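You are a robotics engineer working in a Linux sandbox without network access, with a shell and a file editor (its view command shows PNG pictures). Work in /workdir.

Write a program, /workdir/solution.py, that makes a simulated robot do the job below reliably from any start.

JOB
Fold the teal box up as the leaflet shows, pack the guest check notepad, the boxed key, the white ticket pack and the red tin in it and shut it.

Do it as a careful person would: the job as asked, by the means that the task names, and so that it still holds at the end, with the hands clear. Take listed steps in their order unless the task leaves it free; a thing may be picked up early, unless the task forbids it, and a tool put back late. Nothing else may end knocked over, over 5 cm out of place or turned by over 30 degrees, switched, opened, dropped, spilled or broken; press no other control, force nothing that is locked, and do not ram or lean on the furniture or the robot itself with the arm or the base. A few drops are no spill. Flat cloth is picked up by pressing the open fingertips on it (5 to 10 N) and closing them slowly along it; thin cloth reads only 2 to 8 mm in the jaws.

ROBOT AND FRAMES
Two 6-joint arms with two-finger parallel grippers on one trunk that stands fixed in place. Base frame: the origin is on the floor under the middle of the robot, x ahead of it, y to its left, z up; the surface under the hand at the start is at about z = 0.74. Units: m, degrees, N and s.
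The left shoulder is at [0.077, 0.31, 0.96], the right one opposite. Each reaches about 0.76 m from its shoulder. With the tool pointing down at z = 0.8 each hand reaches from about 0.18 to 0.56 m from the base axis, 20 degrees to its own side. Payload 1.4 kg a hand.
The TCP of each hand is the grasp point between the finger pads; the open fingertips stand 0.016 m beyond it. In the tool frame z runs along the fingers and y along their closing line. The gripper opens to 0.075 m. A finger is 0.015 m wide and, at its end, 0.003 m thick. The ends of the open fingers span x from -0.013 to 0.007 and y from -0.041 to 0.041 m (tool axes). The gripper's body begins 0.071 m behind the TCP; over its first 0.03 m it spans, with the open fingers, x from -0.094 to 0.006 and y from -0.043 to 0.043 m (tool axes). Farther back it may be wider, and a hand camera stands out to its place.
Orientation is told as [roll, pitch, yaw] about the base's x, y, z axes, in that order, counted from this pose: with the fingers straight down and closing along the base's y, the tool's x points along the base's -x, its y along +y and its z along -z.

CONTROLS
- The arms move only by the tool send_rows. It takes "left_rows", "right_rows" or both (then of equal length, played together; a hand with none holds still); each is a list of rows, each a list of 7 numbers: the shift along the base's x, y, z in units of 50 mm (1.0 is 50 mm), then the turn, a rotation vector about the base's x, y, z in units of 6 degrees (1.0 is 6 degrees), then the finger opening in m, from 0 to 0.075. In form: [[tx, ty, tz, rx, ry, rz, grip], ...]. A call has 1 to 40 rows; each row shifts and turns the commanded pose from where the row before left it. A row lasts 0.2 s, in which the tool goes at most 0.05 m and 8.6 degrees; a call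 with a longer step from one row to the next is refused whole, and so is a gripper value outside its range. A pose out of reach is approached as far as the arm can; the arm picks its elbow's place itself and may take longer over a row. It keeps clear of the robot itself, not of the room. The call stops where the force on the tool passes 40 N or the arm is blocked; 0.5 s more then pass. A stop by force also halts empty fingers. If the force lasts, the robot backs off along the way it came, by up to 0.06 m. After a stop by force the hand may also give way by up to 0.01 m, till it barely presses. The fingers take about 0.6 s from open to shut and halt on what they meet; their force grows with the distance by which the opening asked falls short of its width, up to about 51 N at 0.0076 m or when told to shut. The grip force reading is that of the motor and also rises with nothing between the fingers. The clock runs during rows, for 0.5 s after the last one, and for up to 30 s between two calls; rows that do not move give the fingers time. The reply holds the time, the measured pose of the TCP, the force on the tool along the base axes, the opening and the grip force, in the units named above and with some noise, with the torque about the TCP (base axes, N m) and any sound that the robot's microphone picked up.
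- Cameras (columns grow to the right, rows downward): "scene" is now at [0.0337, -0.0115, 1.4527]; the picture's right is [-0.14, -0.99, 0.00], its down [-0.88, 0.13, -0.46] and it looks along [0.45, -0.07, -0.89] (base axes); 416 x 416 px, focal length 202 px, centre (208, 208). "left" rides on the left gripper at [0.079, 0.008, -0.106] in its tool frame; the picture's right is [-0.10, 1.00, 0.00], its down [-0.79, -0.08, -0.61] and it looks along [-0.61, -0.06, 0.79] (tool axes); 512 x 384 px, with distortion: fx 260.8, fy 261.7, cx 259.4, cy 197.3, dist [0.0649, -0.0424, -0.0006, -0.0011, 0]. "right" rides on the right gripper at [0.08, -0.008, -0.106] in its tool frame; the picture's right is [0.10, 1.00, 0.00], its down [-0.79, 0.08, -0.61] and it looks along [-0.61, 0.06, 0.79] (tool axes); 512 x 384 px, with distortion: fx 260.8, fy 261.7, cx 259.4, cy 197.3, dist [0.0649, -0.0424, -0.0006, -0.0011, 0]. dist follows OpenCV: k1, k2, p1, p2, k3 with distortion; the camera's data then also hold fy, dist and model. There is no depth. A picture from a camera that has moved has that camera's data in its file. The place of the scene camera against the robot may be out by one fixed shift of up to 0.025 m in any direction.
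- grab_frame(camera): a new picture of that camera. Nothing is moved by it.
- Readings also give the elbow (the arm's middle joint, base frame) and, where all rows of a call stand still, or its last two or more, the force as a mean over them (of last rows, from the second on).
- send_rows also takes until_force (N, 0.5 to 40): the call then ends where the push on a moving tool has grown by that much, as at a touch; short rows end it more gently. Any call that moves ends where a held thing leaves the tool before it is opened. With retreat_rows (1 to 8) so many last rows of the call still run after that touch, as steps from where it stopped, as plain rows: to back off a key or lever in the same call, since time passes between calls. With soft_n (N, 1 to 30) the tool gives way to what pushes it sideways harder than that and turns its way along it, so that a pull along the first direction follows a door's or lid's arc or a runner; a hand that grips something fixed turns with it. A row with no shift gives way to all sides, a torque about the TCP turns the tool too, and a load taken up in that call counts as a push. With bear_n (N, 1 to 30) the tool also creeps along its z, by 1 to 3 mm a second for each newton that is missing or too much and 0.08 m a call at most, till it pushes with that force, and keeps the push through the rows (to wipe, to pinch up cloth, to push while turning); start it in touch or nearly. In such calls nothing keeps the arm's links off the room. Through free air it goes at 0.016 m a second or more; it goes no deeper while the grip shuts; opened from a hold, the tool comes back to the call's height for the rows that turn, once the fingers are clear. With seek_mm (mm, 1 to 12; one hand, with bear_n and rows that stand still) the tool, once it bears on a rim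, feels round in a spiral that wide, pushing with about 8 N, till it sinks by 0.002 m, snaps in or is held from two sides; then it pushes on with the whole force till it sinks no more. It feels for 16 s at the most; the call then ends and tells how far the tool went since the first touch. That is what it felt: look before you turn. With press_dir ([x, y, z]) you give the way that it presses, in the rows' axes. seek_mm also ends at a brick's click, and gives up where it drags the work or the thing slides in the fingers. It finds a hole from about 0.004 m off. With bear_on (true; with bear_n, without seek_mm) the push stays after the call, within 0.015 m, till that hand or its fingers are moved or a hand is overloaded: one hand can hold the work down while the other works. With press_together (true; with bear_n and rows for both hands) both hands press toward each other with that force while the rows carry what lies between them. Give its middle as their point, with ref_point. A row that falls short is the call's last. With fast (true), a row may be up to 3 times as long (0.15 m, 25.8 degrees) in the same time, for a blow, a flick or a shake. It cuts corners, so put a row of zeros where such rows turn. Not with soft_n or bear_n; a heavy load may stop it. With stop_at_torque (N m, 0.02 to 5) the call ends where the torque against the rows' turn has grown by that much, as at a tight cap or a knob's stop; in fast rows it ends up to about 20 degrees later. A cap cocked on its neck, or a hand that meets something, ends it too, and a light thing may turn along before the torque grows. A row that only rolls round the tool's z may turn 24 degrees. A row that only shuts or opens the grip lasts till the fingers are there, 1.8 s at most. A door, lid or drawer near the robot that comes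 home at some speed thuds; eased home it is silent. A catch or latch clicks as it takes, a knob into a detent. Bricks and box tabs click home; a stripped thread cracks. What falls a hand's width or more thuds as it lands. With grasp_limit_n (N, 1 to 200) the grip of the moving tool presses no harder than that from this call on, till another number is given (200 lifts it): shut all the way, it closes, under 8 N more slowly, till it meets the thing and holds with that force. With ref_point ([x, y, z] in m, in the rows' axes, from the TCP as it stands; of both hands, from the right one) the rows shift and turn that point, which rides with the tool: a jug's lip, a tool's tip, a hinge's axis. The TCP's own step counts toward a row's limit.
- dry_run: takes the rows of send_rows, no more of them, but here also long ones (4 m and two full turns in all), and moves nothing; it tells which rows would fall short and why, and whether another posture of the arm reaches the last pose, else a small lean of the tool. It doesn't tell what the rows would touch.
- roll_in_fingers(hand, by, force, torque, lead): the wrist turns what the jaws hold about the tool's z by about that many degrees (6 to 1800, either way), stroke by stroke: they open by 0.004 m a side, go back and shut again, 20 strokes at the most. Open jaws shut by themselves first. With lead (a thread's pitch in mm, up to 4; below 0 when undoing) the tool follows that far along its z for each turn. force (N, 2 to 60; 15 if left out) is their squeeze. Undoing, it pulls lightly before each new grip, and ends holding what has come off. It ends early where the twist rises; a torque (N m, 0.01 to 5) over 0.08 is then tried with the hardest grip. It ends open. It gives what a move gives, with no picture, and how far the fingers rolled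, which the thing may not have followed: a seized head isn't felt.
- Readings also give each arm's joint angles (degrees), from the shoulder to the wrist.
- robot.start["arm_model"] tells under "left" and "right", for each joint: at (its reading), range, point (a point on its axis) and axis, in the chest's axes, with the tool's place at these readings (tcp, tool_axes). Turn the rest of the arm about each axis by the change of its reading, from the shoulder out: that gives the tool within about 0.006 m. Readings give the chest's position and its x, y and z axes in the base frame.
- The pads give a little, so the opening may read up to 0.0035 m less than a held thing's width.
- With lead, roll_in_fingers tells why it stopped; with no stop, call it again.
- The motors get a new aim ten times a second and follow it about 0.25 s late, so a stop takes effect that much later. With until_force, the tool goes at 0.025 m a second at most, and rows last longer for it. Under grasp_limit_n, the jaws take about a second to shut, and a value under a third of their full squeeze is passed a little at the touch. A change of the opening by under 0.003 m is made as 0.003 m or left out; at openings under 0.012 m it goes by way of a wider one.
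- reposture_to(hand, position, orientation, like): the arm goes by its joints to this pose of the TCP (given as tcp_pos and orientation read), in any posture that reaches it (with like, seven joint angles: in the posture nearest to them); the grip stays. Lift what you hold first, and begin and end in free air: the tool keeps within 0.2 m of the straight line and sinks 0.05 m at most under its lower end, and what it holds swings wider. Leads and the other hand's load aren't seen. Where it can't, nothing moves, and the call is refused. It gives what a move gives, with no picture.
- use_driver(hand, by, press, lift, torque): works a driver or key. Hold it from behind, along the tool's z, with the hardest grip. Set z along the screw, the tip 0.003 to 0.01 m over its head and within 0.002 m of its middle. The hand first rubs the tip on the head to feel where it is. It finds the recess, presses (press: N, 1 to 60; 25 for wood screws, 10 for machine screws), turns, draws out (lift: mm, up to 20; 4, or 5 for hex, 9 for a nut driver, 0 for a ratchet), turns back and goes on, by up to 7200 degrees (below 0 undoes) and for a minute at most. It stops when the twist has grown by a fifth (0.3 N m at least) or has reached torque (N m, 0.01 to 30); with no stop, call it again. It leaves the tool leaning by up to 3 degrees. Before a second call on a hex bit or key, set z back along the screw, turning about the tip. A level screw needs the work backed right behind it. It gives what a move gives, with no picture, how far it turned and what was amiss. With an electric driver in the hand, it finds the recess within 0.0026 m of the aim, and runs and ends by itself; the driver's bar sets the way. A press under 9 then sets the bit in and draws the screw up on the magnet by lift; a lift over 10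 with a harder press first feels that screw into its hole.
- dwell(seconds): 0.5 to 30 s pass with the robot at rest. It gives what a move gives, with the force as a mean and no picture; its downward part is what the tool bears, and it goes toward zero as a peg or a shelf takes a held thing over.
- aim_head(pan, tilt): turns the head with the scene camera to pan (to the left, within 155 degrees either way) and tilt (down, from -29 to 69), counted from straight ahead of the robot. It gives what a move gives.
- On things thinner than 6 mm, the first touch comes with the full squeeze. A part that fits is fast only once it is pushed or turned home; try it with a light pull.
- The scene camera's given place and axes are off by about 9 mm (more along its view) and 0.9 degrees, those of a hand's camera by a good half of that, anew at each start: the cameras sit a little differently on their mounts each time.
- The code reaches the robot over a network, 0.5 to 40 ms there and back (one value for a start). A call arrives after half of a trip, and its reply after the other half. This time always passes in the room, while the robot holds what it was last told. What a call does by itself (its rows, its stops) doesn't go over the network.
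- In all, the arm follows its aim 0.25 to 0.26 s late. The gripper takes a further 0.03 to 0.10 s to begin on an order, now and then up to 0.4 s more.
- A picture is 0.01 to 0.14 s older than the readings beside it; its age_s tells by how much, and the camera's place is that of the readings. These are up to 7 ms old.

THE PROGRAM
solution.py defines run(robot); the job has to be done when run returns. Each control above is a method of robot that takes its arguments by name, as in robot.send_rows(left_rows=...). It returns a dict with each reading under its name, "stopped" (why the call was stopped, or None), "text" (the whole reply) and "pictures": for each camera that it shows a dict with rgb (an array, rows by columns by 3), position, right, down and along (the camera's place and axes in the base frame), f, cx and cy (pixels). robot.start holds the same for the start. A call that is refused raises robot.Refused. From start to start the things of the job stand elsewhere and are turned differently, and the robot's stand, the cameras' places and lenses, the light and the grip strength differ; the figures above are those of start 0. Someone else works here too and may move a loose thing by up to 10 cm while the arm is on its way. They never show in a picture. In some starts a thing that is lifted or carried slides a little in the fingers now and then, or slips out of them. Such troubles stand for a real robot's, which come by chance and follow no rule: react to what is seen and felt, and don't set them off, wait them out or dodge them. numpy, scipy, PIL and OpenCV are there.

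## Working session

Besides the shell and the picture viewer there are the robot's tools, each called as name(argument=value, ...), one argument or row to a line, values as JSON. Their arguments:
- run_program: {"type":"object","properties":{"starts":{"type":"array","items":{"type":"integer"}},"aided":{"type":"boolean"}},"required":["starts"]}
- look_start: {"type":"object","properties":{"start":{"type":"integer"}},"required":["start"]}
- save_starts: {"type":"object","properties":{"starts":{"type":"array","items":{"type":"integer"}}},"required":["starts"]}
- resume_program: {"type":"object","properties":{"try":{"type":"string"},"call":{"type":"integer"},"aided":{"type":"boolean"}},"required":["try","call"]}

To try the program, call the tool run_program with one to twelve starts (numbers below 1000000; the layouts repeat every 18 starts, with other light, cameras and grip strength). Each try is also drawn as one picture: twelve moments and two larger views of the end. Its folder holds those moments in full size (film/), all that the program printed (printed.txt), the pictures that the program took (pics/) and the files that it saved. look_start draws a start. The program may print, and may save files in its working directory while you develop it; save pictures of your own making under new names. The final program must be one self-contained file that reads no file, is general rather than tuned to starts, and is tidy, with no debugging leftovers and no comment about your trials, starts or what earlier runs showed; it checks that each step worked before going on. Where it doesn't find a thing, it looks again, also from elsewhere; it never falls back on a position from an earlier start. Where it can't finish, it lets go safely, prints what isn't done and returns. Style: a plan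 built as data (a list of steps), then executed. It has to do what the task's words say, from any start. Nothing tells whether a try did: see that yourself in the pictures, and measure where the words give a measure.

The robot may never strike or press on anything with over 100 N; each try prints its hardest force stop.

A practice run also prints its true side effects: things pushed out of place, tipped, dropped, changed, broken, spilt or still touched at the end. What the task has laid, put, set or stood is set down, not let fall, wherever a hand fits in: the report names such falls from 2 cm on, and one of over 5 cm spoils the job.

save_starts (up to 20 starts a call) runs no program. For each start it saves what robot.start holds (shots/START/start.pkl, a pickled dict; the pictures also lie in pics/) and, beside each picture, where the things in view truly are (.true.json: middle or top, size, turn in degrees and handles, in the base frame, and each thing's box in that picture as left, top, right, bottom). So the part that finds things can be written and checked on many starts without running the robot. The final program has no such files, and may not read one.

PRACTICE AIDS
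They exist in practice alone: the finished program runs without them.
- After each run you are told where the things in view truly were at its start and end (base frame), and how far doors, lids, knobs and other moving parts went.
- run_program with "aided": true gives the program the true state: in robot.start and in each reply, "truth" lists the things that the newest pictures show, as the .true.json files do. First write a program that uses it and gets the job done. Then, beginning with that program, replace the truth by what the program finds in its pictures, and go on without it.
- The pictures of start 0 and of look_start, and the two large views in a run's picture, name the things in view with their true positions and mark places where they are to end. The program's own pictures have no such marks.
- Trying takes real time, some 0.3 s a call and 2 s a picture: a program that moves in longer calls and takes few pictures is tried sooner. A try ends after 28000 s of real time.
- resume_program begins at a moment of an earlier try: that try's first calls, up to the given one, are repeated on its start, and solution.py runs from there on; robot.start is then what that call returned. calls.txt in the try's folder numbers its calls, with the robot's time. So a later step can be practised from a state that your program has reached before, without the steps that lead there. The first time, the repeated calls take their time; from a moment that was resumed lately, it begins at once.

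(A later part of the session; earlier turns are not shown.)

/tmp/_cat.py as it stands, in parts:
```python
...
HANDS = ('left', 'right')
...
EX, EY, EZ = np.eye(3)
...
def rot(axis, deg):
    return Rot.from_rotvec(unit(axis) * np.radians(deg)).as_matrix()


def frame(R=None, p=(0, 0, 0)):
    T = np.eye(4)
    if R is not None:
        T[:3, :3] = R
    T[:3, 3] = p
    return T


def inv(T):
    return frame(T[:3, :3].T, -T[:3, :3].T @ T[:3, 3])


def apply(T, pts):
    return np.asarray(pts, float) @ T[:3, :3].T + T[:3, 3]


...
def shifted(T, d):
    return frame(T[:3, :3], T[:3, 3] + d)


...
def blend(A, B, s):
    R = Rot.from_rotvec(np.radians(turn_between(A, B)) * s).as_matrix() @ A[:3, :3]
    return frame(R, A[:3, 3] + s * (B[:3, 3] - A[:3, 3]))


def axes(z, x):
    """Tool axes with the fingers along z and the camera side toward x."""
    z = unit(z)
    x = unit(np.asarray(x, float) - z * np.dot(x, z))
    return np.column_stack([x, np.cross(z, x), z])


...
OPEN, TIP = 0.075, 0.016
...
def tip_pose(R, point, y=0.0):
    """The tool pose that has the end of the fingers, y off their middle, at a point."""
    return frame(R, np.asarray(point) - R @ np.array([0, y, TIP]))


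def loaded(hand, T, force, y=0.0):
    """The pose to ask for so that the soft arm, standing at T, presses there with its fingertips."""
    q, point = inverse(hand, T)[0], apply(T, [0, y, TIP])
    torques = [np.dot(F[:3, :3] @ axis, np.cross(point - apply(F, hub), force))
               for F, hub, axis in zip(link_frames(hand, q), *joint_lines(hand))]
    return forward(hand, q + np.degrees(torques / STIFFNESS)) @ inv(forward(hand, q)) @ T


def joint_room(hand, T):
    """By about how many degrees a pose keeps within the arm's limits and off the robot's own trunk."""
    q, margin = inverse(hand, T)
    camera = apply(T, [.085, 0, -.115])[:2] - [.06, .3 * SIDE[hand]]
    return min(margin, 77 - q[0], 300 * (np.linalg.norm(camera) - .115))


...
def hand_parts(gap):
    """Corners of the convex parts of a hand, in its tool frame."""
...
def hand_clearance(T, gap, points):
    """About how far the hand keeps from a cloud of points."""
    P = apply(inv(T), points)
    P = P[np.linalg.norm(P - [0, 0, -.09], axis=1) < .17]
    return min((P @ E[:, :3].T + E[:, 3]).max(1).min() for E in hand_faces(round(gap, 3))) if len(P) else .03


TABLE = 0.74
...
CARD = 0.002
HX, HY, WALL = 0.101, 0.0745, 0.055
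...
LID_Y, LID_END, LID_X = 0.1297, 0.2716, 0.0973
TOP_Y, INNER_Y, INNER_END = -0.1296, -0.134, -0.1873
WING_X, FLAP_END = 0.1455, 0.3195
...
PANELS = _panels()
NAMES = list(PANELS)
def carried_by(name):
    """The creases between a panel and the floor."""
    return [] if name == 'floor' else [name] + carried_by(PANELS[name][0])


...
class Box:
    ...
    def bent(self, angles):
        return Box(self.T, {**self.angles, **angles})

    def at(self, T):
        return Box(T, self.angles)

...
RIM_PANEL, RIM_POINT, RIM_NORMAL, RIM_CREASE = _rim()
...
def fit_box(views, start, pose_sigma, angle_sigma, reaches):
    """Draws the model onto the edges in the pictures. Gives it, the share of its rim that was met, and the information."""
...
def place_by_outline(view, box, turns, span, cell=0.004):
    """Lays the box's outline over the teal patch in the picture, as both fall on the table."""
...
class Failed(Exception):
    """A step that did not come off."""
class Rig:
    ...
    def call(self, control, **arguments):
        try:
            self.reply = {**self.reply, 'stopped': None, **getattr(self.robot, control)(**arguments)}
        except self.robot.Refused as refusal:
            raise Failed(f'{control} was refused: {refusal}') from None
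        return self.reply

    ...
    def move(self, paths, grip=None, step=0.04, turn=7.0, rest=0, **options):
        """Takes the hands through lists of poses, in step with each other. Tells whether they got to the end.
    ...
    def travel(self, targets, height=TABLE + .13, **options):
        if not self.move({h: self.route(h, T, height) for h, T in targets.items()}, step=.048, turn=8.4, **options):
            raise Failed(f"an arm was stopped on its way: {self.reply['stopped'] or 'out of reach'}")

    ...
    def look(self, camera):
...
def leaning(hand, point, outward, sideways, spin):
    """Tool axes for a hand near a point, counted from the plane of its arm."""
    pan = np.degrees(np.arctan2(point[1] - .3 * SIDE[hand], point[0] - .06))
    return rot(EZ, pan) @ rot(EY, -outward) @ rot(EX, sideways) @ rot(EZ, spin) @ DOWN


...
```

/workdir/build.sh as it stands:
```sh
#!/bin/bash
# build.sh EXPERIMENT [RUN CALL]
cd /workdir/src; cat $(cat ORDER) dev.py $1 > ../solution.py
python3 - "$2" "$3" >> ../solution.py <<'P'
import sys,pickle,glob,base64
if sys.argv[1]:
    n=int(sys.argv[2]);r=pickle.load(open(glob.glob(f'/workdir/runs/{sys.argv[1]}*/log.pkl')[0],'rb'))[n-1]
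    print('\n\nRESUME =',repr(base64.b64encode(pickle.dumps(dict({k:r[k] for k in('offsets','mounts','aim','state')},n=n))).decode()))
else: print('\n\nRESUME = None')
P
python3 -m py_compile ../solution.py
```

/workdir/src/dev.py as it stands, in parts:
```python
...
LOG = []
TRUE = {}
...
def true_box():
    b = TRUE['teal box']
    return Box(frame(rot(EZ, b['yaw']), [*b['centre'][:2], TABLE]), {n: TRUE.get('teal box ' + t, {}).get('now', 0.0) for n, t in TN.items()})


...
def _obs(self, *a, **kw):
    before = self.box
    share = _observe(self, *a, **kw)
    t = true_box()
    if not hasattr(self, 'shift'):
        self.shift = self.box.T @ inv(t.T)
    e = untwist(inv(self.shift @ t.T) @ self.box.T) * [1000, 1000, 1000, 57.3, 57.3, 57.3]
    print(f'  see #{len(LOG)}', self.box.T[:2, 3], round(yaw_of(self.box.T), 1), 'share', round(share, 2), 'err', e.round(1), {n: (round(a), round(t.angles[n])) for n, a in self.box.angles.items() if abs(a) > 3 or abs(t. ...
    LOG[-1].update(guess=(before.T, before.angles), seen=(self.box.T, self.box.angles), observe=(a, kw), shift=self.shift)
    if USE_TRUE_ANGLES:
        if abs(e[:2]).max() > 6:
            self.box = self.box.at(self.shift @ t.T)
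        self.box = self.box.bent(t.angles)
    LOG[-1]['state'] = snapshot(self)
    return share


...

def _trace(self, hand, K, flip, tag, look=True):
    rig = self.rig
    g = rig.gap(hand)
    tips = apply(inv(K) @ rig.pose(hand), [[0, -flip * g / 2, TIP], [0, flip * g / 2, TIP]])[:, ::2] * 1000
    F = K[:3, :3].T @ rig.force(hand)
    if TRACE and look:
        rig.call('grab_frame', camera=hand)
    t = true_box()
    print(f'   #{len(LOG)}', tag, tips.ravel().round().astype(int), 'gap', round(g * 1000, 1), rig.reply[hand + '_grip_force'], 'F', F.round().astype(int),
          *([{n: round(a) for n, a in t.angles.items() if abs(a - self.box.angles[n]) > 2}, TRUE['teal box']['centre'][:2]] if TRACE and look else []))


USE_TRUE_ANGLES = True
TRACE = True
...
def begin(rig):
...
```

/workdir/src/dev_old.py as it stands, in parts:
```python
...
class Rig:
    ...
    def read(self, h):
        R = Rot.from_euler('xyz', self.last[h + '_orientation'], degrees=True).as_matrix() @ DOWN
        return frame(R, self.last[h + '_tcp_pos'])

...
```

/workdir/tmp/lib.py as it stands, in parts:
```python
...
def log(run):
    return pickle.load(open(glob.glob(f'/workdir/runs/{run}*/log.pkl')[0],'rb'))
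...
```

resume_program(
  try="014_start0",
  call=36,
  aided=true,
)

```text
start 0: the program ran to its end; ended at 163 s after 74 calls; force stops 0; side effects: order box lid is still touched; picture: runs/017_start0/film.png
truly, at the start (base frame, m): teal box middle [0.442, -0.293, 0.741], turned -3.0 degrees; guest check notepad middle [0.525, 0.176, 0.748], turned 109.0 degrees; teal box inside top [0.442, -0.292, 0.742], turned -3.0 degrees; boxed key middle [0.41, 0.143, 0.748], turned -101.0 degrees; white ticket pack middle [0.635, 0.149, 0.748], turned 20.0 degrees; red tin middle [0.408, 0.257, 0.748], turned 173.0 degrees; teal box left back ear middle [0.318, -0.186, 0.741], turned to 0.0 degrees (shut 90.0, open 0.0); teal box left lid wing middle [0.332, -0.084, 0.741], turned to 0.0 degrees (shut 90.0, open 0.0); teal box left side middle [0.313, -0.288, 0.741], turned to 0.0 degrees (shut 90.0, open 0.0); teal box back wall middle [0.446, -0.191, 0.741], turned to -0.0 degrees (shut 90.0, open 0.0); teal box lid middle [0.451, -0.093, 0.741], turned to 0.0 degrees (shut 90.0, open 0.0); teal box left front ear middle [0.309, -0.389, 0.741], turned to -0.0 degrees (shut 90.0, open 0.0); teal box lid flap middle [0.455, 0.001, 0.741], turned to -0.0 degrees (shut 90.0, open 0.0); teal box front wall middle [0.437, -0.396, 0.741], turned to -0.0 degrees (shut 90.0, open 0.0); teal box right back ear middle [0.575, -0.198, 0.741], turned to 0.0 degrees (shut 90.0, open 0.0); teal box right lid wing middle [0.57, -0.095, 0.741], turned to 0.0 degrees (shut 90.0, open 0.0)
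truly, at the end (base frame, m): teal box middle [0.44, -0.299, 0.741], turned -3.0 degrees; guest check notepad middle [0.525, 0.176, 0.748], turned 109.0 degrees; boxed key middle [0.41, 0.143, 0.748], turned -101.0 degrees; white ticket pack middle [0.635, 0.149, 0.748], turned 20.0 degrees; red tin middle [0.408, 0.257, 0.748], turned 173.0 degrees; teal box left lid wing middle [0.33, -0.089, 0.741], turned to 0.8 degrees (shut 90.0, open 0.0); teal box left back ear middle [0.316, -0.191, 0.741], turned to -0.0 degrees (shut 90.0, open 0.0); teal box lid middle [0.449, -0.098, 0.741], turned to 0.1 degrees (shut 90.0, open 0.0); teal box lid flap middle [0.453, -0.004, 0.741], turned to 0.2 degrees (shut 90.0, open 0.0); teal box back wall middle [0.444, -0.197, 0.741], turned to -0.1 degrees (shut 90.0, open 0.0); teal box left side middle [0.311, -0.293, 0.741], turned to 0.2 degrees (shut 90.0, open 0.0); teal box right lid wing middle [0.568, -0.1, 0.741], turned to 0.0 degrees (shut 90.0, open 0.0); leaflet middle [0.757, -0.178, 0.873], turned -83.0 degrees
truly, parts that move: teal box left back ear turns from 90 (shut) to 0 (open) degrees: 0 at the start, 0 to 0 on the way, -0 at the end; teal box left lid wing turns from 90 (shut) to 0 (open) degrees: 0 at the start, 0 to 0.8 on the way, 0.8 at the end; teal box left side turns from 90 (shut) to 0 (open) degrees: 0 at the start, 0 to 0.2 on the way, 0.2 at the end; teal box back wall turns from 90 (shut) to 0 (open) degrees: -0 at the start, -0.2 to -0 on the way, -0.1 at the end; teal box lid turns from 90 (shut) to 0 (open) degrees: 0 at the start, 0 to 0.2 on the way, 0.1 at the end; teal box left front ear turns from 90 (shut) to 0 (open) degrees: -0 at the start, -0 to 0.3 on the way, 0.2 at the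 end; teal box lid flap turns from 90 (shut) to 0 (open) degrees: -0 at the start, -0 to 0.2 on the way, 0.2 at the end; teal box front wall turns from 90 (shut) to 0 (open) degrees: -0 at the start, -0.1 to -0 on the way, -0 at the end
62   1] gap 74.7 0.0 F [0 1 0]
   #53 press 24 -1 [-11  -2  64  -3] gap 75.0 0.2 F [-1  0 23]
   #54 pinch 9 [-11  -2  59  -3] gap 70.7 6.6 F [ 1  1 22]
  see #57 [ 0.446 -0.299] -2.9 share 0.63 err [ 2.7  1.   1.3 -0.1  0.   0.2] {}
   #58 touch [-12   2  63   1] gap 74.7 0.1 F [0 0 1]
   #59 press 32 -1 [-11  -3  64  -3] gap 74.7 0.1 F [ 0  0 30]
   #60 pinch 13 [-11  -3  59  -4] gap 70.4 13.5 F [ 0  1 30]
  see #63 [ 0.446 -0.299] -2.9 share 0.59 err [ 2.2  1.3  1.3 -0.1  0.   0.2] {}
   #64 touch [-12   4  63   3] gap 75.0 0.0 F [-1  0  0]
   #65 press 16 -1 [-12  -1  63  -2] gap 75.0 0.1 F [-1  0 16]
   #66 pinch 9 [-11  -1  59  -2] gap 70.7 7.3 F [ 0  1 15]
  see #69 [ 0.446 -0.3  ] -2.8 share 0.64 err [ 2.   1.1  1.4 -0.1 -0.   0.3] {}
   #70 touch [-11   4  63   2] gap 74.7 0.0 F [0 0 0]
   #71 press 32 -1 [-11  -3  64  -4] gap 74.7 0.0 F [ 0  0 29]
   #72 pinch 17 [-11  -3  59  -4] gap 70.1 14.5 F [ 0  1 29]
wing- [ 43.  33.  99.  48.  90. -43.]
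  see #76 [ 0.444 -0.301] -2.4 share 0.55 err [ 0.1 -0.2  1.5 -0.1  0.   0.7] {}
   #77 touch [-13   2  53   0] gap 66.0 0.0 F [0 1 0]
   #78 press 24 -3 [-8 -2 57 -3] gap 65.4 0.0 F [-6 -2 23]
   #79 pinch 13 [-6 -2 54 -3] gap 60.1 8.1 F [-2  1 24]
  see #82 [ 0.439 -0.3  ] -3.4 share 0.82 err [-3.3  0.8  1.5 -0.1  0.  -0.3] {}
   #83 touch [-14   3  53   2] gap 66.3 0.0 F [1 0 0]
   #84 press 24 -1 [-11  -1  56  -2] gap 66.3 0.2 F [ 0  1 22]
   #85 pinch 13 [-11  -1  48  -2] gap 59.2 14.2 F [ 1  0 22]
  see #88 [ 0.438 -0.302] -3.8 share 0.8 err [-4.3 -0.3  1.5 -0.1 -0.  -0.7] {}
   #89 touch [-12   2  54   1] gap 66.3 0.0 F [0 1 0]
   #90 press 24 -1 [-10  -1  56  -2] gap 66.3 0.1 F [ 1  0 23]
   #91 pinch 9 [-10  -1  49  -2] gap 58.3 11.2 F [-1 -1 22]
  see #94 [ 0.439 -0.301] -3.6 share 0.9 err [-3.1  0.   1.3 -0.1 -0.  -0.4] {}
   #95 touch [-14   2  53   1] gap 66.3 0.1 F [0 0 2]
   #96 press 32 -1 [-9 -5 58 -5] gap 66.3 0.2 F [-1  0 30]
   #97 pinch 13 [-8 -5 53 -5] gap 60.5 9.8 F [ 0  0 28]
  see #100 [ 0.439 -0.301] -3.5 share 0.9 err [-3.4  0.4  1.4 -0.1 -0.  -0.4] {}
   #101 touch [-15   3  52   2] gap 66.7 0.1 F [0 0 0]
   #102 press 16 -1 [-12   0  55  -1] gap 66.7 0.9 F [ 0  0 15]
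   #103 pinch 9 [-12   0  48  -1] gap 60.1 12.4 F [ 0  0 15]
  see #106 [ 0.439 -0.302] -3.5 share 0.82 err [-3.5 -0.2  1.5 -0.1 -0.  -0.3] {}
   #107 touch [-13   2  54   0] gap 66.3 0.1 F [0 0 0]
   #108 press 32 -1 [-6 -6 60 -6] gap 66.3 0.3 F [ 0  1 30]
   #109 pinch 17 [-6 -5 52 -5] gap 58.6 15.3 F [ 0  1 29]
```

```bash
cd /workdir && head -28 runs/017_start0/printed.txt | cut -c1-110
```

```text
top [-21.  42.  84.  54.  90. -17.]
  see #39 [ 0.446 -0.294] -2.8 share 0.65 err [ 1.9  1.1  0.6 -0.   0.   0.3] {}
   #40 touch [-11   2  64   1] gap 75.0 0.1 F [0 0 1]
   #41 press 24 -3 [-8 -1 67 -2] gap 75.0 0.1 F [-3 -1 24]
   #42 pinch 13 [-5 -1 63 -2] gap 68.8 11.3 F [-1  0 24]
  see #45 [ 0.446 -0.298] -2.8 share 0.62 err [ 1.7  1.1  1.2 -0.1  0.1  0.3] {}
   #46 touch [-12   2  63   1] gap 74.7 0.1 F [ 0  0 -1]
   #47 press 24 -1 [-11  -2  64  -3] gap 74.7 0.1 F [-1  0 23]
   #48 pinch 13 [-11  -2  59  -3] gap 70.7 8.3 F [ 0  0 22]
  see #51 [ 0.446 -0.298] -2.9 share 0.57 err [ 2.6  1.2  1.4 -0.1  0.1  0.2] {}
   #52 touch [-12   3  62   1] gap 74.7 0.0 F [0 1 0]
   #53 press 24 -1 [-11  -2  64  -3] gap 75.0 0.2 F [-1  0 23]
   #54 pinch 9 [-11  -2  59  -3] gap 70.7 6.6 F [ 1  1 22]
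  see #57 [ 0.446 -0.299] -2.9 share 0.63 err [ 2.7  1.   1.3 -0.1  0.   0.2] {}
   #58 touch [-12   2  63   1] gap 74.7 0.1 F [0 0 1]
   #59 press 32 -1 [-11  -3  64  -3] gap 74.7 0.1 F [ 0  0 30]
   #60 pinch 13 [-11  -3  59  -4] gap 70.4 13.5 F [ 0  1 30]
  see #63 [ 0.446 -0.299] -2.9 share 0.59 err [ 2.2  1.3  1.3 -0.1  0.   0.2] {}
   #64 touch [-12   4  63   3] gap 75.0 0.0 F [-1  0  0]
   #65 press 16 -1 [-12  -1  63  -2] gap 75.0 0.1 F [-1  0 16]
   #66 pinch 9 [-11  -1  59  -2] gap 70.7 7.3 F [ 0  1 15]
  see #69 [ 0.446 -0.3  ] -2.8 share 0.64 err [ 2.   1.1  1.4 -0.1 -0.   0.3] {}
   #70 touch [-11   4  63   2] gap 74.7 0.0 F [0 0 0]
   #71 press 32 -1 [-11  -3  64  -4] gap 74.7 0.0 F [ 0  0 29]
   #72 pinch 17 [-11  -3  59  -4] gap 70.1 14.5 F [ 0  1 29]
wing- [ 43.  33.  99.  48.  90. -43.]
  see #76 [ 0.444 -0.301] -2.4 share 0.55 err [ 0.1 -0.2  1.5 -0.1  0.   0.7] {}
   #77 touch [-13   2  53   0] gap 66.0 0.0 F [0 1 0]
```

```bash
cd /workdir && cat > src/job.py <<'P'


SPAN = {'side': WALL, 'wing': WING_X - LID_X, 'flap': FLAP_END - LID_END, 'top': TOP_Y - INNER_END, 'front': WALL}


def crease_frame(box, name, along=0.0):
    """Axes on a crease: x the way its panel points when flat, y along the crease, z off the panel it hangs on."""
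    parent, point, axis, _ = PANELS[name]
    return box.frames[parent] @ frame(np.column_stack([np.cross(EZ, axis), -axis, EZ]), point + along * np.abs(axis))


def polar(radius, degrees):
    return radius * np.array([np.cos(np.radians(degrees)), np.sin(np.radians(degrees))])


class Stance:
    """A hand over a crease with its jaws closing across it. Places are (outward, up) from the crease;
    side tells how far outward of the jaws' middle the fingertip lies that is meant."""

    def __init__(self, box, name, hand, along, slant, flip):
        self.name, self.hand, self.along, self.slant, self.flip = name, hand, along, slant, flip
        self.length = SPAN[name.rstrip('+-')]
        self.anchor(box)

    def anchor(self, box):
        self.K = crease_frame(box, self.name, self.along)

    def pose(self, lean, place, side=0.0):
        R = self.K[:3, :3] @ rot(EY, -lean) @ rot(EX, self.slant) @ axes(-EZ, self.flip * EY)
        return tip_pose(R, apply(self.K, [place[0], 0, place[1]]), self.flip * side)

    def pressing(self, force, lean, place, side=0.0):
        force = (0, -force) if np.isscalar(force) else force
        return loaded(self.hand, self.pose(lean, place, side), self.K[:3, :3] @ [force[0], 0, force[1]], self.flip * side)

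    def tip(self, rig, side=0.0):
        return apply(inv(self.K) @ rig.pose(self.hand), [0, self.flip * side, TIP])[::2]


class Job:
    def __init__(self, rig):
        self.rig = rig
        self.box = None

    def obstacles(self, without=()):
        keep = [k for k, name in enumerate(NAMES) if name not in without]
        F = np.array([self.box.frames[n] for n in NAMES])[RIM_PANEL]
        P = np.einsum('nij,nj->ni', F[:, :3, :3], RIM_POINT) + F[:, :3, 3]
        return P[np.isin(RIM_PANEL, keep) & (P[:, 2] > TABLE + .012)]

    def room(self, hand, poses, gap, obstacles):
        joints = min(joint_room(hand, T) for T in poses)
        if joints < 0:
            return joints - 100
        body = np.vstack(hand_parts(gap)[8:])
        return min(joints, *(1000 * min(hand_clearance(T, gap, obstacles), apply(T, body)[:, 2].min() - TABLE - .018) for T in poses))

    def choose(self, what, options):
        """options: (room, awkwardness, value)."""
        room, _, value = max(options, key=lambda o: min(o[0], 10) - o[1])
        print('  choose', what, round(room, 1), {k: v for k, v in vars(value).items() if k in ('hand', 'along', 'slant', 'flip')} if isinstance(value, Stance) else '')
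        if room < 0:
            raise Failed(f'no hand gets at {what}')
        return value

    def observe(self, *cameras, unsure=None):
        views = [self.rig.look(camera) for camera in cameras]
        sigma = {**{n: 4 if abs(a) > 3 else .5 for n, a in self.box.angles.items()}, **(unsure or {})}
        box = self.box
        if 'scene' in cameras:
            box, _ = place_by_outline(views[cameras.index('scene')], box, range(-12, 13, 3), .05)
        self.box, share, _ = fit_box(views, box, (.015, .015, .0015, .4, .4, 5), sigma, (20, 14, 10, 7, 5, 4, 3, 3))
        return share

    def stance_for(self, name, places, hands, lean):
        others = self.obstacles([n for n in NAMES if name in carried_by(n)])

        def options():
            for hand, along, slant, flip in itertools.product(hands, places, (0, -15, 15, -30, 30), (1, -1)):
                s = Stance(self.box, name, hand, along, slant, flip)
                poses = [s.pose(0, (.025, 0)), s.pose(lean, (-.01, 0), -.03), s.pose(0, (.025, .07)), s.pose(lean, (-.03, .02))]
                yield self.room(hand, poses, OPEN, others), abs(slant) / 10 + 10 * abs(along - places[0]), s

        return self.choose(name, options())

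    def pry(self, s):
        """Bends a flat panel up a little: one fingertip holds the card down, the other lifts the panel by its cut edge."""
        rig, hand, inside = self.rig, s.hand, .010
        wide, shut = min(OPEN, s.length + inside + .008), s.length + inside
        place = (-inside, CARD / 2)
        rig.move({hand: [s.pose(-1, (-inside, .012), -wide / 2), s.pose(-1, (-inside, 0), -wide / 2)]}, grip={hand: wide}, step=.03, rest=1)
        rig.move({hand: [s.pressing(22, -1, place, -wide / 2)]}, step=.02, rest=1)
        self.trace(s, 'press', False)
        rig.move({hand: [s.pressing(22, -1, place, -shut / 2)]}, grip={hand: 0}, grasp_limit_n=14, rest=4)
        gap = rig.gap(hand)
        place = (s.tip(rig, -gap / 2)[0], CARD / 2)
        self.trace(s, 'pinch', False)
        rig.move({hand: [s.pressing(22, lean, place, -gap / 2) for lean in np.linspace(5, 35, 7)]}, rest=1)
        self.trace(s, 'leant')
        held = rig.gap(hand) > s.length - .012
        rig.move({hand: [s.pressing(8, lean, place, -OPEN / 2) for lean in np.linspace(35, -1, 6)]}, grip={hand: OPEN}, rest=1)
        self.trace(s, 'back')
        return held

    def climb(self, s, angle):
        """Shuts the jaws on a panel that stands up a little, rising with it till it is upright between them."""
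        rig, hand = self.rig, s.hand
        depth = s.length * np.sin(np.radians(angle)) + .001
        gaps = np.array([s.length - .006, .036, .028, .021, .015, .009, .004, 0])
        path = [s.pressing(6, 0, polar(s.length, np.degrees(np.arctan2(depth, gap))) - (0, depth), gap / 2) for gap in gaps]
        rig.move({hand: path[:1]}, grip={hand: gaps[0]}, grasp_limit_n=200, rest=2)
        self.trace(s, 'catch', False)
        rig.move({hand: path[1:]}, grip={hand: gaps[1:]}, rest=3)
        self.trace(s, 'climbed')
        return .0006 < rig.gap(hand) < .003

    def take_panel(self, s):
        """Ends with the panel upright between the jaws."""
        rig, hand = self.rig, s.hand
        rig.travel({hand: s.pose(0, (.022, .08))}, grip={hand: OPEN}, rest=2)
        self.observe(hand, 'scene')
        s.anchor(self.box)
        self.pry(s)
        if not self.climb(s, 14):
            raise Failed('no grip')

    def fold_flap(self, name, places, most, hands=HANDS, lean=38):
        rig = self.rig
        s = self.stance_for(name, places, hands, lean)
        hand = s.hand
        self.take_panel(s)
        x, radius = s.tip(rig)
        s.K = s.K @ frame(None, [x, 0, 0])

        def bending(angle, force):
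            beyond = np.radians(max(angle - 90 - lean, 0))
            gap = (s.length - radius) * np.sin(beyond) + CARD if beyond else 0
            return s.pressing(force, min(angle - 90, lean), polar(radius, angle), gap / 2), gap

        path, gaps = zip(*(bending(a, 7) for a in np.r_[np.linspace(90, 90 + lean, 7)[1:], most]))
        rig.move({hand: path}, grip={hand: gaps}, rest=2)
        rig.call('dwell', seconds=8)
        self.trace(s, f'held r={radius:.3f}')
        rig.move({hand: [s.pose(a - 90, polar(radius + .001, a), .001) for a in np.linspace(90 + lean, 90, 7)]}, rest=1)
        rig.move({hand: [s.pose(0, (0, radius)), s.pose(0, (0, .11))]}, grip={hand: .035}, rest=2)
        self.box = self.box.bent({name: .635 * most - 6.3})
        self.observe(hand, 'scene', unsure={name: 8})

    def shift_box(self, name, goal):
        """Takes the box by a standing wall and slides it."""
        rig = self.rig
        options = []
        for hand, flip in itertools.product(HANDS, (1, -1)):
            s = Stance(self.box, name, hand, 0, 0, flip)
            T = s.pose(0, (0, .03))
            options.append((min(joint_room(hand, P) for P in (T, goal @ inv(self.box.T) @ T)), 0, s))
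        s = self.choose('wall', options)
        hand, T = s.hand, s.pose(0, (0, .03))
        rig.travel({hand: T}, grip={hand: .035}, height=TABLE + .10)
        rig.move({}, grip={hand: 0}, grasp_limit_n=200, rest=2)
        rig.move({hand: [blend(self.box.T, goal, k) @ inv(self.box.T) @ T for k in np.linspace(0, 1, 5)[1:]]}, step=.015, turn=4, rest=2)
        self.box = self.box.at(goal)
        s.anchor(self.box)
        rig.move({}, grip={hand: .035}, rest=1)
        rig.move({hand: [s.pose(0, (0, .11))]}, rest=2)
        self.observe(hand, 'scene')

    def hold_down(self, hand, point):
        rig = self.rig
        point = apply(self.box.T, [*point, CARD])
        options = [(joint_room(hand, T), abs(pitch - 30) / 5 + abs(abs(spin) - 90) / 30, T) for pitch in (30, 20, 10, 0) for spin in (-90, -60, 60, 90)
                   for T in [tip_pose(leaning(hand, point, pitch, 0, spin), point)]]
        T = self.choose('hold', options)
        rig.travel({hand: shifted(T, .015 * EZ)}, grip={hand: 0}, height=TABLE + .10)
        rig.move({hand: [T, loaded(hand, T, -18 * EZ)]}, step=.02, rest=1)

    def fold_ear(self, name, hand, most=140):
        rig = self.rig
        side = PANELS[name][0]

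        def pose(angle, flip, up=0.0):
            K = crease_frame(self.box.bent({side: 88}), name, np.sign(PANELS[name][3][0, 0]) * (HX + .033 + up))
            out, top = K[:3, :3] @ rot(EY, -angle) @ EX, K[:3, 1] * np.sign(K[2, 1])
            return tip_pose(axes(-top, flip * out), K[:3, 3] + out * (.035 + .004 * flip))

        flip = self.choose(name, [(min(joint_room(hand, pose(a, f)) for a in np.linspace(0, most, 8)), 0, f) for f in (1, -1)])
        rig.travel({hand: pose(0, flip, .06)}, grip={hand: .035}, height=TABLE + .10, rest=2)
        self.observe(hand)
        start = self.box.angles[name]
        rig.move({hand: [pose(start, flip, .06), pose(start, flip)]}, step=.03, rest=1)
        rig.move({}, grip={hand: 0}, grasp_limit_n=200, rest=2)
        print('  ear gap', rig.gap(hand))
        rig.move({hand: [pose(a, flip) for a in np.linspace(start, most, 19)[1:]]}, turn=8.4, rest=1)
        rig.call('dwell', seconds=8)
        self.trace(Stance(self.box, side, hand, 0, 0, 1), 'ear held')
        rig.move({hand: [pose(a, flip) for a in np.linspace(most, 82, 9)[1:]]}, turn=8.4, rest=1)
        rig.move({}, grip={hand: .025}, rest=1)
        rig.move({hand: [pose(82, flip, .07)]}, rest=2)
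        self.box = self.box.bent({name: 82})
        self.observe(hand, unsure={name: 8})
P
python3 - <<'P'
s=open('/workdir/src/dev.py').read()
old=s[s.index("def _trace("):s.index("USE_TRUE_ANGLES = True")]
new='''def _trace(self, s, tag, look=True):
    rig, hand = self.rig, s.hand
    g = rig.gap(hand)
    tips = np.r_[s.tip(rig, -g / 2), s.tip(rig, g / 2)] * 1000
    F = s.K[:3, :3].T @ rig.force(hand)
    z = s.K[:3, :3].T @ rig.pose(hand)[:3, 2]
    if TRACE and look:
        rig.call('grab_frame', camera=hand)
    t = true_box()
    print(f'   #{len(LOG)}', s.name, tag, tips.round().astype(int), 'lean', round(np.degrees(np.arctan2(z[0], -z[2]))), 'gap', round(g * 1000, 1), rig.reply[hand + '_grip_force'], 'F', F.round().astype(int),
          *([{n: round(a) for n, a in t.angles.items() if abs(a - self.box.angles[n]) > 2}, TRUE['teal box']['centre'][:2]] if TRACE and look else []))


'''
s=s.replace(old,new)
s=s.replace("{n: (round(a), round(t.angles[n])) for n, a in self.box.angles.items() if abs(a) > 3 or abs(t.angles[n]) > 3})","' '.join(f'{n}:{a:.0f}/{t.angles[n]:.0f}' for n, a in self.box.angles.items() if abs(a - t.angles[n]) > 3 or abs(before.angles[n] - t.angles[n]) > 2 or n in (kw.get('unsure') or ())))")
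open('/workdir/src/dev.py','w').write(s)
P
cat > src/e9.py <<'P'


def main(rig):
    job = begin(rig)
    job.fold_flap('side-', (0, -.03, .03), 147)
    job.shift_box('side-', frame(None, [.405, -.29, TABLE]))
    job.fold_flap('side+', (0, -.03, .03), 147)
    job.hold_down('left', (-.03, .26))
    for ear in ('front ear+', 'back ear+', 'back ear-', 'front ear-'):
        job.fold_ear(ear, 'right')
P
./build.sh e9.py 014 36
```

```text
(no output)
```

resume_program(
  try="014_start0",
  call=36,
  aided=true,
)

```text
start 0: the program ran to its end; ended at 89 s after 13 calls; force stops 0; side effects: order box left side is still touched; picture: runs/018_start0/film.png
truly, at the start (base frame, m): teal box middle [0.442, -0.293, 0.741], turned -3.0 degrees; guest check notepad middle [0.525, 0.176, 0.748], turned 109.0 degrees; teal box inside top [0.442, -0.292, 0.742], turned -3.0 degrees; boxed key middle [0.41, 0.143, 0.748], turned -101.0 degrees; white ticket pack middle [0.635, 0.149, 0.748], turned 20.0 degrees; red tin middle [0.408, 0.257, 0.748], turned 173.0 degrees; teal box left back ear middle [0.318, -0.186, 0.741], turned to 0.0 degrees (shut 90.0, open 0.0); teal box left lid wing middle [0.332, -0.084, 0.741], turned to 0.0 degrees (shut 90.0, open 0.0); teal box left side middle [0.313, -0.288, 0.741], turned to 0.0 degrees (shut 90.0, open 0.0); teal box back wall middle [0.446, -0.191, 0.741], turned to -0.0 degrees (shut 90.0, open 0.0); teal box lid middle [0.451, -0.093, 0.741], turned to 0.0 degrees (shut 90.0, open 0.0); teal box left front ear middle [0.309, -0.389, 0.741], turned to -0.0 degrees (shut 90.0, open 0.0); teal box lid flap middle [0.455, 0.001, 0.741], turned to -0.0 degrees (shut 90.0, open 0.0); teal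 box front wall middle [0.437, -0.396, 0.741], turned to -0.0 degrees (shut 90.0, open 0.0); teal box right back ear middle [0.575, -0.198, 0.741], turned to 0.0 degrees (shut 90.0, open 0.0); teal box right lid wing middle [0.57, -0.095, 0.741], turned to 0.0 degrees (shut 90.0, open 0.0)
truly, at the end (base frame, m): teal box middle [0.453, -0.293, 0.741], turned -2.0 degrees; guest check notepad middle [0.525, 0.176, 0.748], turned 109.0 degrees; teal box inside top [0.453, -0.292, 0.742], turned -2.0 degrees; boxed key middle [0.41, 0.143, 0.748], turned -101.0 degrees; white ticket pack middle [0.635, 0.149, 0.748], turned 20.0 degrees; red tin middle [0.408, 0.257, 0.748], turned 173.0 degrees; teal box left side middle [0.345, -0.289, 0.768], turned to 74.3 degrees (shut 90.0, open 0.0); teal box left back ear middle [0.349, -0.187, 0.767], turned to 0.2 degrees (shut 90.0, open 0.0); teal box back wall middle [0.457, -0.191, 0.741], turned to 0.1 degrees (shut 90.0, open 0.0); teal box front wall middle [0.449, -0.395, 0.741], turned to 0.1 degrees (shut 90.0, open 0.0); teal box left lid wing middle [0.342, -0.084, 0.741], turned to 0.1 degrees (shut 90.0, open 0.0); teal box wall top middle [0.448, -0.425, 0.741], turned to -0.0 degrees (shut 90.0, open 0.0); teal box lid middle [0.461, -0.092, 0.741], turned to -0.1 degrees (shut 90.0, open 0.0); teal box inner wall middle [0.446, -0.454, 0.741], turned to -0.0 degrees (shut 90.0, open 0.0); teal box right side middle [0.581, -0.298, 0.741], turned to 0.0 degrees (shut 90.0, open 0.0); teal box right back ear middle [0.585, -0.196, 0.741], turned to 0.1 degrees (shut 90.0, open 0.0)
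truly, parts that move: teal box left back ear turns from 90 (shut) to 0 (open) degrees: 0 at the start, 0 to 0.2 on the way, 0.2 at the end; teal box left lid wing turns from 90 (shut) to 0 (open) degrees: 0 at the start, 0 to 0.1 on the way, 0.1 at the end; teal box left side turns from 90 (shut) to 0 (open) degrees: 0 at the start, 0 to 74.3 on the way, 74.3 at the end; teal box back wall turns from 90 (shut) to 0 (open) degrees: -0 at the start, -0 to 0.2 on the way, 0.1 at the end; teal box lid turns from 90 (shut) to 0 (open) degrees: 0 at the start, -0.2 to 0 on the way, -0.1 at the end; teal box left front ear turns from 90 (shut) to 0 (open) degrees: -0 at the start, -0 to -0 on the way, 0 at the end; teal box lid flap turns from 90 (shut) to 0 (open) degrees: -0 at the start, -0 to -0 on the way, -0 at the end; teal box front wall turns from 90 (shut) to 0 (open) degrees: -0 at the start, -0 to 0.2 on the way, 0.1 at the end
  choose side- 6.1 {'hand': 'right', 'along': 0.03, 'slant': -15, 'flip': -1}
  see #39 [ 0.446 -0.295] -3.0 share 0.88 err [ 1.5  0.3 -0.4 -0.1  0.2  0.1] 
   #41 side- press [-7 -1 68 -1] lean 0 gap 75.0 0.0 F [ 0 -1 22]
   #42 side- pinch [-9 -1 62 -1] lean 0 gap 70.7 10.2 F [ 4 -1 23]
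   #44 side- leant [-7  2 34 28] lean 33 gap 48.7 0.0 F [ 1 -2 20] {'side-': 16} [0.442, -0.294]
   #46 side- back [-4  1 71  1] lean 0 gap 74.7 0.2 F [ 1  2 11] {'side-': 16} [0.442, -0.294]
   #47 side- catch [ 4  2 54  2] lean 0 gap 49.9 6.2 F [2 0 7]
   #49 side- climbed [ 1 38  7 38] lean 1 gap 5.6 9.1 F [1 1 4] {'side-': 74} [0.453, -0.293]
Traceback (most recent call last):
  File "solution.py", line 919, in run
    main(rig)
    ~~~~^^^^^
  File "solution.py", line 987, in main
    job.fold_flap('side-', (0, -.03, .03), 147)
    ~~~~~~~~~~~~~^^^^^^^^^^^^^^^^^^^^^^^^^^^^^^
  File "solution.py", line 801, in fold_flap
    self.take_panel(s)
    ~~~~~~~~~~~~~~~^^^
  File "solution.py", line 795, in take_panel
    raise Failed('no grip')
<run_path>.Failed: no grip
```

```bash
cd /workdir && python3 - <<'P'
import sys; sys.path.insert(0,'tmp')
from lib import *
import numpy as np
L=log('018')
for i in (43,48,49):
    r=L[i-1]
    print(i,r['clock'],r['right_finger_gap'],r['right_grip_force'],r['stopped'],[round(x[6],4) for x in r['args'].get('right_rows',[])], [l for l in r['text'].split('\n') if not l.startswith(('left','right_','chest','clock'))])
print(L[46]['clock'])
P
```

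```text
43 82.9 0.0487 0.0 None [0.0, 0.0, 0.0, 0.0, 0.0, 0.0, 0.0, 0.0] ["right joints allow a turn about the tool's z of: [30.0, -210.0]", 'head pan, tilt: [-9.9, 60.1]']
48 88.9 0.0056 9.1 None [0.036, 0.028, 0.021, 0.015, 0.009, 0.004, 0.0, 0.0, 0.0, 0.0] ["right joints allow a turn about the tool's z of: [30.0, -210.0]", 'head pan, tilt: [-9.9, 60.1]']
49 88.9 0.0056 9.1 None [] ['taken']
86.3
```

```bash
cd /workdir && python3 - <<'P'
s=open('src/job.py').read()
s=s.replace("""        rig.move({hand: [s.pressing(22, lean, place, -gap / 2) for lean in np.linspace(5, 35, 7)]}, rest=1)
        self.trace(s, 'leant')
        held = rig.gap(hand) > s.length - .012
""","""        rig.move({hand: [s.pressing(22, lean, place, -gap / 2) for lean in (4, 9, 14)]})
        self.trace(s, 'half', False)
        gap = rig.gap(hand)
        rig.move({hand: [s.pressing(22, lean, place, -gap / 2) for lean in (19, 24, 29, 35)]}, grip={hand: gap - .0045}, grasp_limit_n=200, rest=1)
        self.trace(s, 'leant')
        held = rig.gap(hand) > s.length - .012
""")
s=s.replace("""        rig.move({hand: path[1:]}, grip={hand: gaps[1:]}, rest=3)
        self.trace(s, 'climbed')
""","""        rig.move({hand: path[1:]}, grip={hand: gaps[1:]}, rest=1)
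        self.trace(s, 'climbed', False)
        s.K = s.K @ frame(None, [s.tip(rig)[0], 0, 0])
        rig.move({hand: [s.pose(0, (0, s.length - depth)), s.pose(0, (0, .029))]}, grip={hand: .009}, step=.01, rest=1)
        self.trace(s, 'deeper', False)
        rig.move({hand: [s.pressing(3, 0, (0, .030))]}, grip={hand: 0}, rest=3)
        self.trace(s, 'gripped')
""")
s=s.replace("gaps = np.array([s.length - .006, .036, .028, .021, .015, .009, .004, 0])","gaps = np.array([s.length - .006, .036, .028, .021, .015, .009, .004])")
open('src/job.py','w').write(s)
P
./build.sh e9.py 014 36
```

```text
(no output)
```

resume_program(
  try="014_start0",
  call=36,
  aided=true,
)

```text
start 0: the program ran to its end; ended at 142 s after 46 calls; force stops 0; side effects: order box right side is still touched; picture: runs/019_start0/film.png
truly, at the start (base frame, m): teal box middle [0.442, -0.293, 0.741], turned -3.0 degrees; guest check notepad middle [0.525, 0.176, 0.748], turned 109.0 degrees; teal box inside top [0.442, -0.292, 0.742], turned -3.0 degrees; boxed key middle [0.41, 0.143, 0.748], turned -101.0 degrees; white ticket pack middle [0.635, 0.149, 0.748], turned 20.0 degrees; red tin middle [0.408, 0.257, 0.748], turned 173.0 degrees; teal box left back ear middle [0.318, -0.186, 0.741], turned to 0.0 degrees (shut 90.0, open 0.0); teal box left lid wing middle [0.332, -0.084, 0.741], turned to 0.0 degrees (shut 90.0, open 0.0); teal box left side middle [0.313, -0.288, 0.741], turned to 0.0 degrees (shut 90.0, open 0.0); teal box back wall middle [0.446, -0.191, 0.741], turned to -0.0 degrees (shut 90.0, open 0.0); teal box lid middle [0.451, -0.093, 0.741], turned to 0.0 degrees (shut 90.0, open 0.0); teal box left front ear middle [0.309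, -0.389, 0.741], turned to -0.0 degrees (shut 90.0, open 0.0); teal box lid flap middle [0.455, 0.001, 0.741], turned to -0.0 degrees (shut 90.0, open 0.0); teal box front wall middle [0.437, -0.396, 0.741], turned to -0.0 degrees (shut 90.0, open 0.0); teal box right back ear middle [0.575, -0.198, 0.741], turned to 0.0 degrees (shut 90.0, open 0.0); teal box right lid wing middle [0.57, -0.095, 0.741], turned to 0.0 degrees (shut 90.0, open 0.0)
truly, at the end (base frame, m): teal box middle [0.388, -0.289, 0.741], turned -1.0 degrees; guest check notepad middle [0.525, 0.176, 0.748], turned 109.0 degrees; teal box inside top [0.388, -0.288, 0.742], turned -1.0 degrees; boxed key middle [0.41, 0.143, 0.748], turned -101.0 degrees; white ticket pack middle [0.635, 0.149, 0.748], turned 20.0 degrees; red tin middle [0.408, 0.257, 0.748], turned 173.0 degrees; teal box right side middle [0.502, -0.292, 0.765], turned to 62.5 degrees (shut 90.0, open 0.0); teal box right front ear middle [0.499, -0.393, 0.765], turned to 0.1 degrees (shut 90.0, open 0.0); teal box right back ear middle [0.504, -0.19, 0.765], turned to 0.2 degrees (shut 90.0, open 0.0); teal box front wall middle [0.386, -0.391, 0.741], turned to 0.0 degrees (shut 90.0, open 0.0); teal box back wall middle [0.391, -0.187, 0.741], turned to 0.0 degrees (shut 90.0, open 0.0); teal box wall top middle [0.385, -0.421, 0.741], turned to 0.0 degrees (shut 90.0, open 0.0); teal box inner wall middle [0.384, -0.451, 0.741], turned to 0.0 degrees (shut 90.0, open 0.0); teal box right lid wing middle [0.512, -0.088, 0.741], turned to 0.8 degrees (shut 90.0, open 0.0); teal box left side middle [0.284, -0.286, 0.768], turned to 83.1 degrees (shut 90.0, open 0.0); teal box lid middle [0.393, -0.088, 0.741], turned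 to -0.0 degrees (shut 90.0, open 0.0)
truly, parts that move: teal box left back ear turns from 90 (shut) to 0 (open) degrees: 0 at the start, -7 to 0.1 on the way, -0.3 at the end; teal box left lid wing turns from 90 (shut) to 0 (open) degrees: 0 at the start, 0 to 0 on the way, 0 at the end; teal box left side turns from 90 (shut) to 0 (open) degrees: 0 at the start, 0 to 144 on the way, 83.1 at the end; teal box back wall turns from 90 (shut) to 0 (open) degrees: -0 at the start, -0 to 0.3 on the way, 0 at the end; teal box lid turns from 90 (shut) to 0 (open) degrees: 0 at the start, -0.3 to 0 on the way, -0 at the end; teal box left front ear turns from 90 (shut) to 0 (open) degrees: -0 at the start, -6.8 to 1.2 on the way, -0.3 at the end; teal box lid flap turns from 90 (shut) to 0 (open) degrees: -0 at the start, -0 to -0 on the way, -0 at the end; teal box front wall turns from 90 (shut) to 0 (open) degrees: -0 at the start, -0 to 0.2 on the way, 0 at the end
 'right', 'along': 0.03, 'slant': -15, 'flip': -1}
  see #39 [ 0.446 -0.296] -3.1 share 0.88 err [ 1.5  0.1 -0.6 -0.   0.2  0. ] 
   #41 side- press [-7 -1 68 -1] lean 0 gap 75.0 0.0 F [ 0 -1 23]
   #42 side- pinch [-7 -1 61 -1] lean 0 gap 68.2 12.8 F [ 0 -1 21]
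   #43 side- half [-11   1  55  16] lean 13 gap 67.6 9.0 F [ 1  1 21]
   #45 side- leant [-12   2  41  36] lean 33 gap 62.9 1.8 F [ 1  0 20] {'side-': 43} [0.441, -0.294]
   #47 side- back [-8  1 67  0] lean -1 gap 75.0 0.0 F [-1  1  9] {'side-': 16} [0.441, -0.294]
   #48 side- catch [ 4  2 54  2] lean 0 gap 49.9 5.6 F [ 2 -1  5]
   #49 side- climbed [ 3 38  7 38] lean -2 gap 4.3 9.1 F [ 0 -1  3]
   #50 side- deeper [-6 34  4 34] lean 0 gap 9.6 3.6 F [3 0 6]
   #52 side- gripped [-18  40 -16  40] lean -3 gap 1.5 16.1 F [-1  2  7] {'side-': 86} [0.459, -0.297]
   #55 side- held r=0.040 [-36  16 -30  21] lean 39 gap 7.4 2.2 F [3 0 6] {'side-': 144, 'front ear-': -7, 'back ear-': -7} [0.46, -0.297]
  see #59 [ 0.466 -0.297] -3.0 share 0.85 err [ 1.7  0.2 -0.4 -0.2  0.2  0.1] side-:85/84
  choose wall 36.5 {'hand': 'right', 'along': 0, 'slant': 0, 'flip': 1}
  see #66 [ 0.412 -0.292] -0.9 share 0.79 err [ 0.1  1.1 -0.3  0.1 -0.2 -0.7] 
  choose side+ 23.6 {'hand': 'right', 'along': 0, 'slant': 0, 'flip': 1}
  see #69 [ 0.412 -0.293] -0.9 share 0.79 err [-0.   0.8 -0.   0.  -0.1 -0.8] 
   #71 side+ press [-12  -1  63  -2] lean -1 gap 75.0 0.1 F [ 3  0 21]
   #72 side+ pinch [-12   0  56  -2] lean -1 gap 68.2 9.8 F [-1  0 20]
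   #73 side+ half [-15  -1  50  14] lean 13 gap 67.3 11.8 F [ 3  1 20]
   #75 side+ leant [-19  -3  33  31] lean 33 gap 61.4 0.1 F [-2  0 22] {'side+': 11} [0.407, -0.291]
   #77 side+ back [-11   1  64   1] lean 0 gap 75.0 0.0 F [-5  1  8] {'side+': 11} [0.406, -0.291]
   #78 side+ catch [ 0  2 50  1] lean -1 gap 49.9 4.0 F [2 0 6]
   #79 side+ climbed [10 39 16 39] lean 0 gap 6.2 20.2 F [3 0 6]
   #80 side+ deeper [-6 34  3 34] lean 0 gap 9.3 3.8 F [ 0 -1  1]
   #82 side+ gripped [-11  39  -6  39] lean -2 gap 5.3 34.2 F [0 0 7] {'side+': 62} [0.388, -0.289]
Traceback (most recent call last):
  File "solution.py", line 927, in run
    main(rig)
    ~~~~^^^^^
  File "solution.py", line 997, in main
    job.fold_flap('side+', (0, -.03, .03), 147)
    ~~~~~~~~~~~~~^^^^^^^^^^^^^^^^^^^^^^^^^^^^^^
  File "solution.py", line 809, in fold_flap
    self.take_panel(s)
    ~~~~~~~~~~~~~~~^^^
  File "solution.py", line 803, in take_panel
    raise Failed('no grip')
<run_path>.Failed: no grip
```

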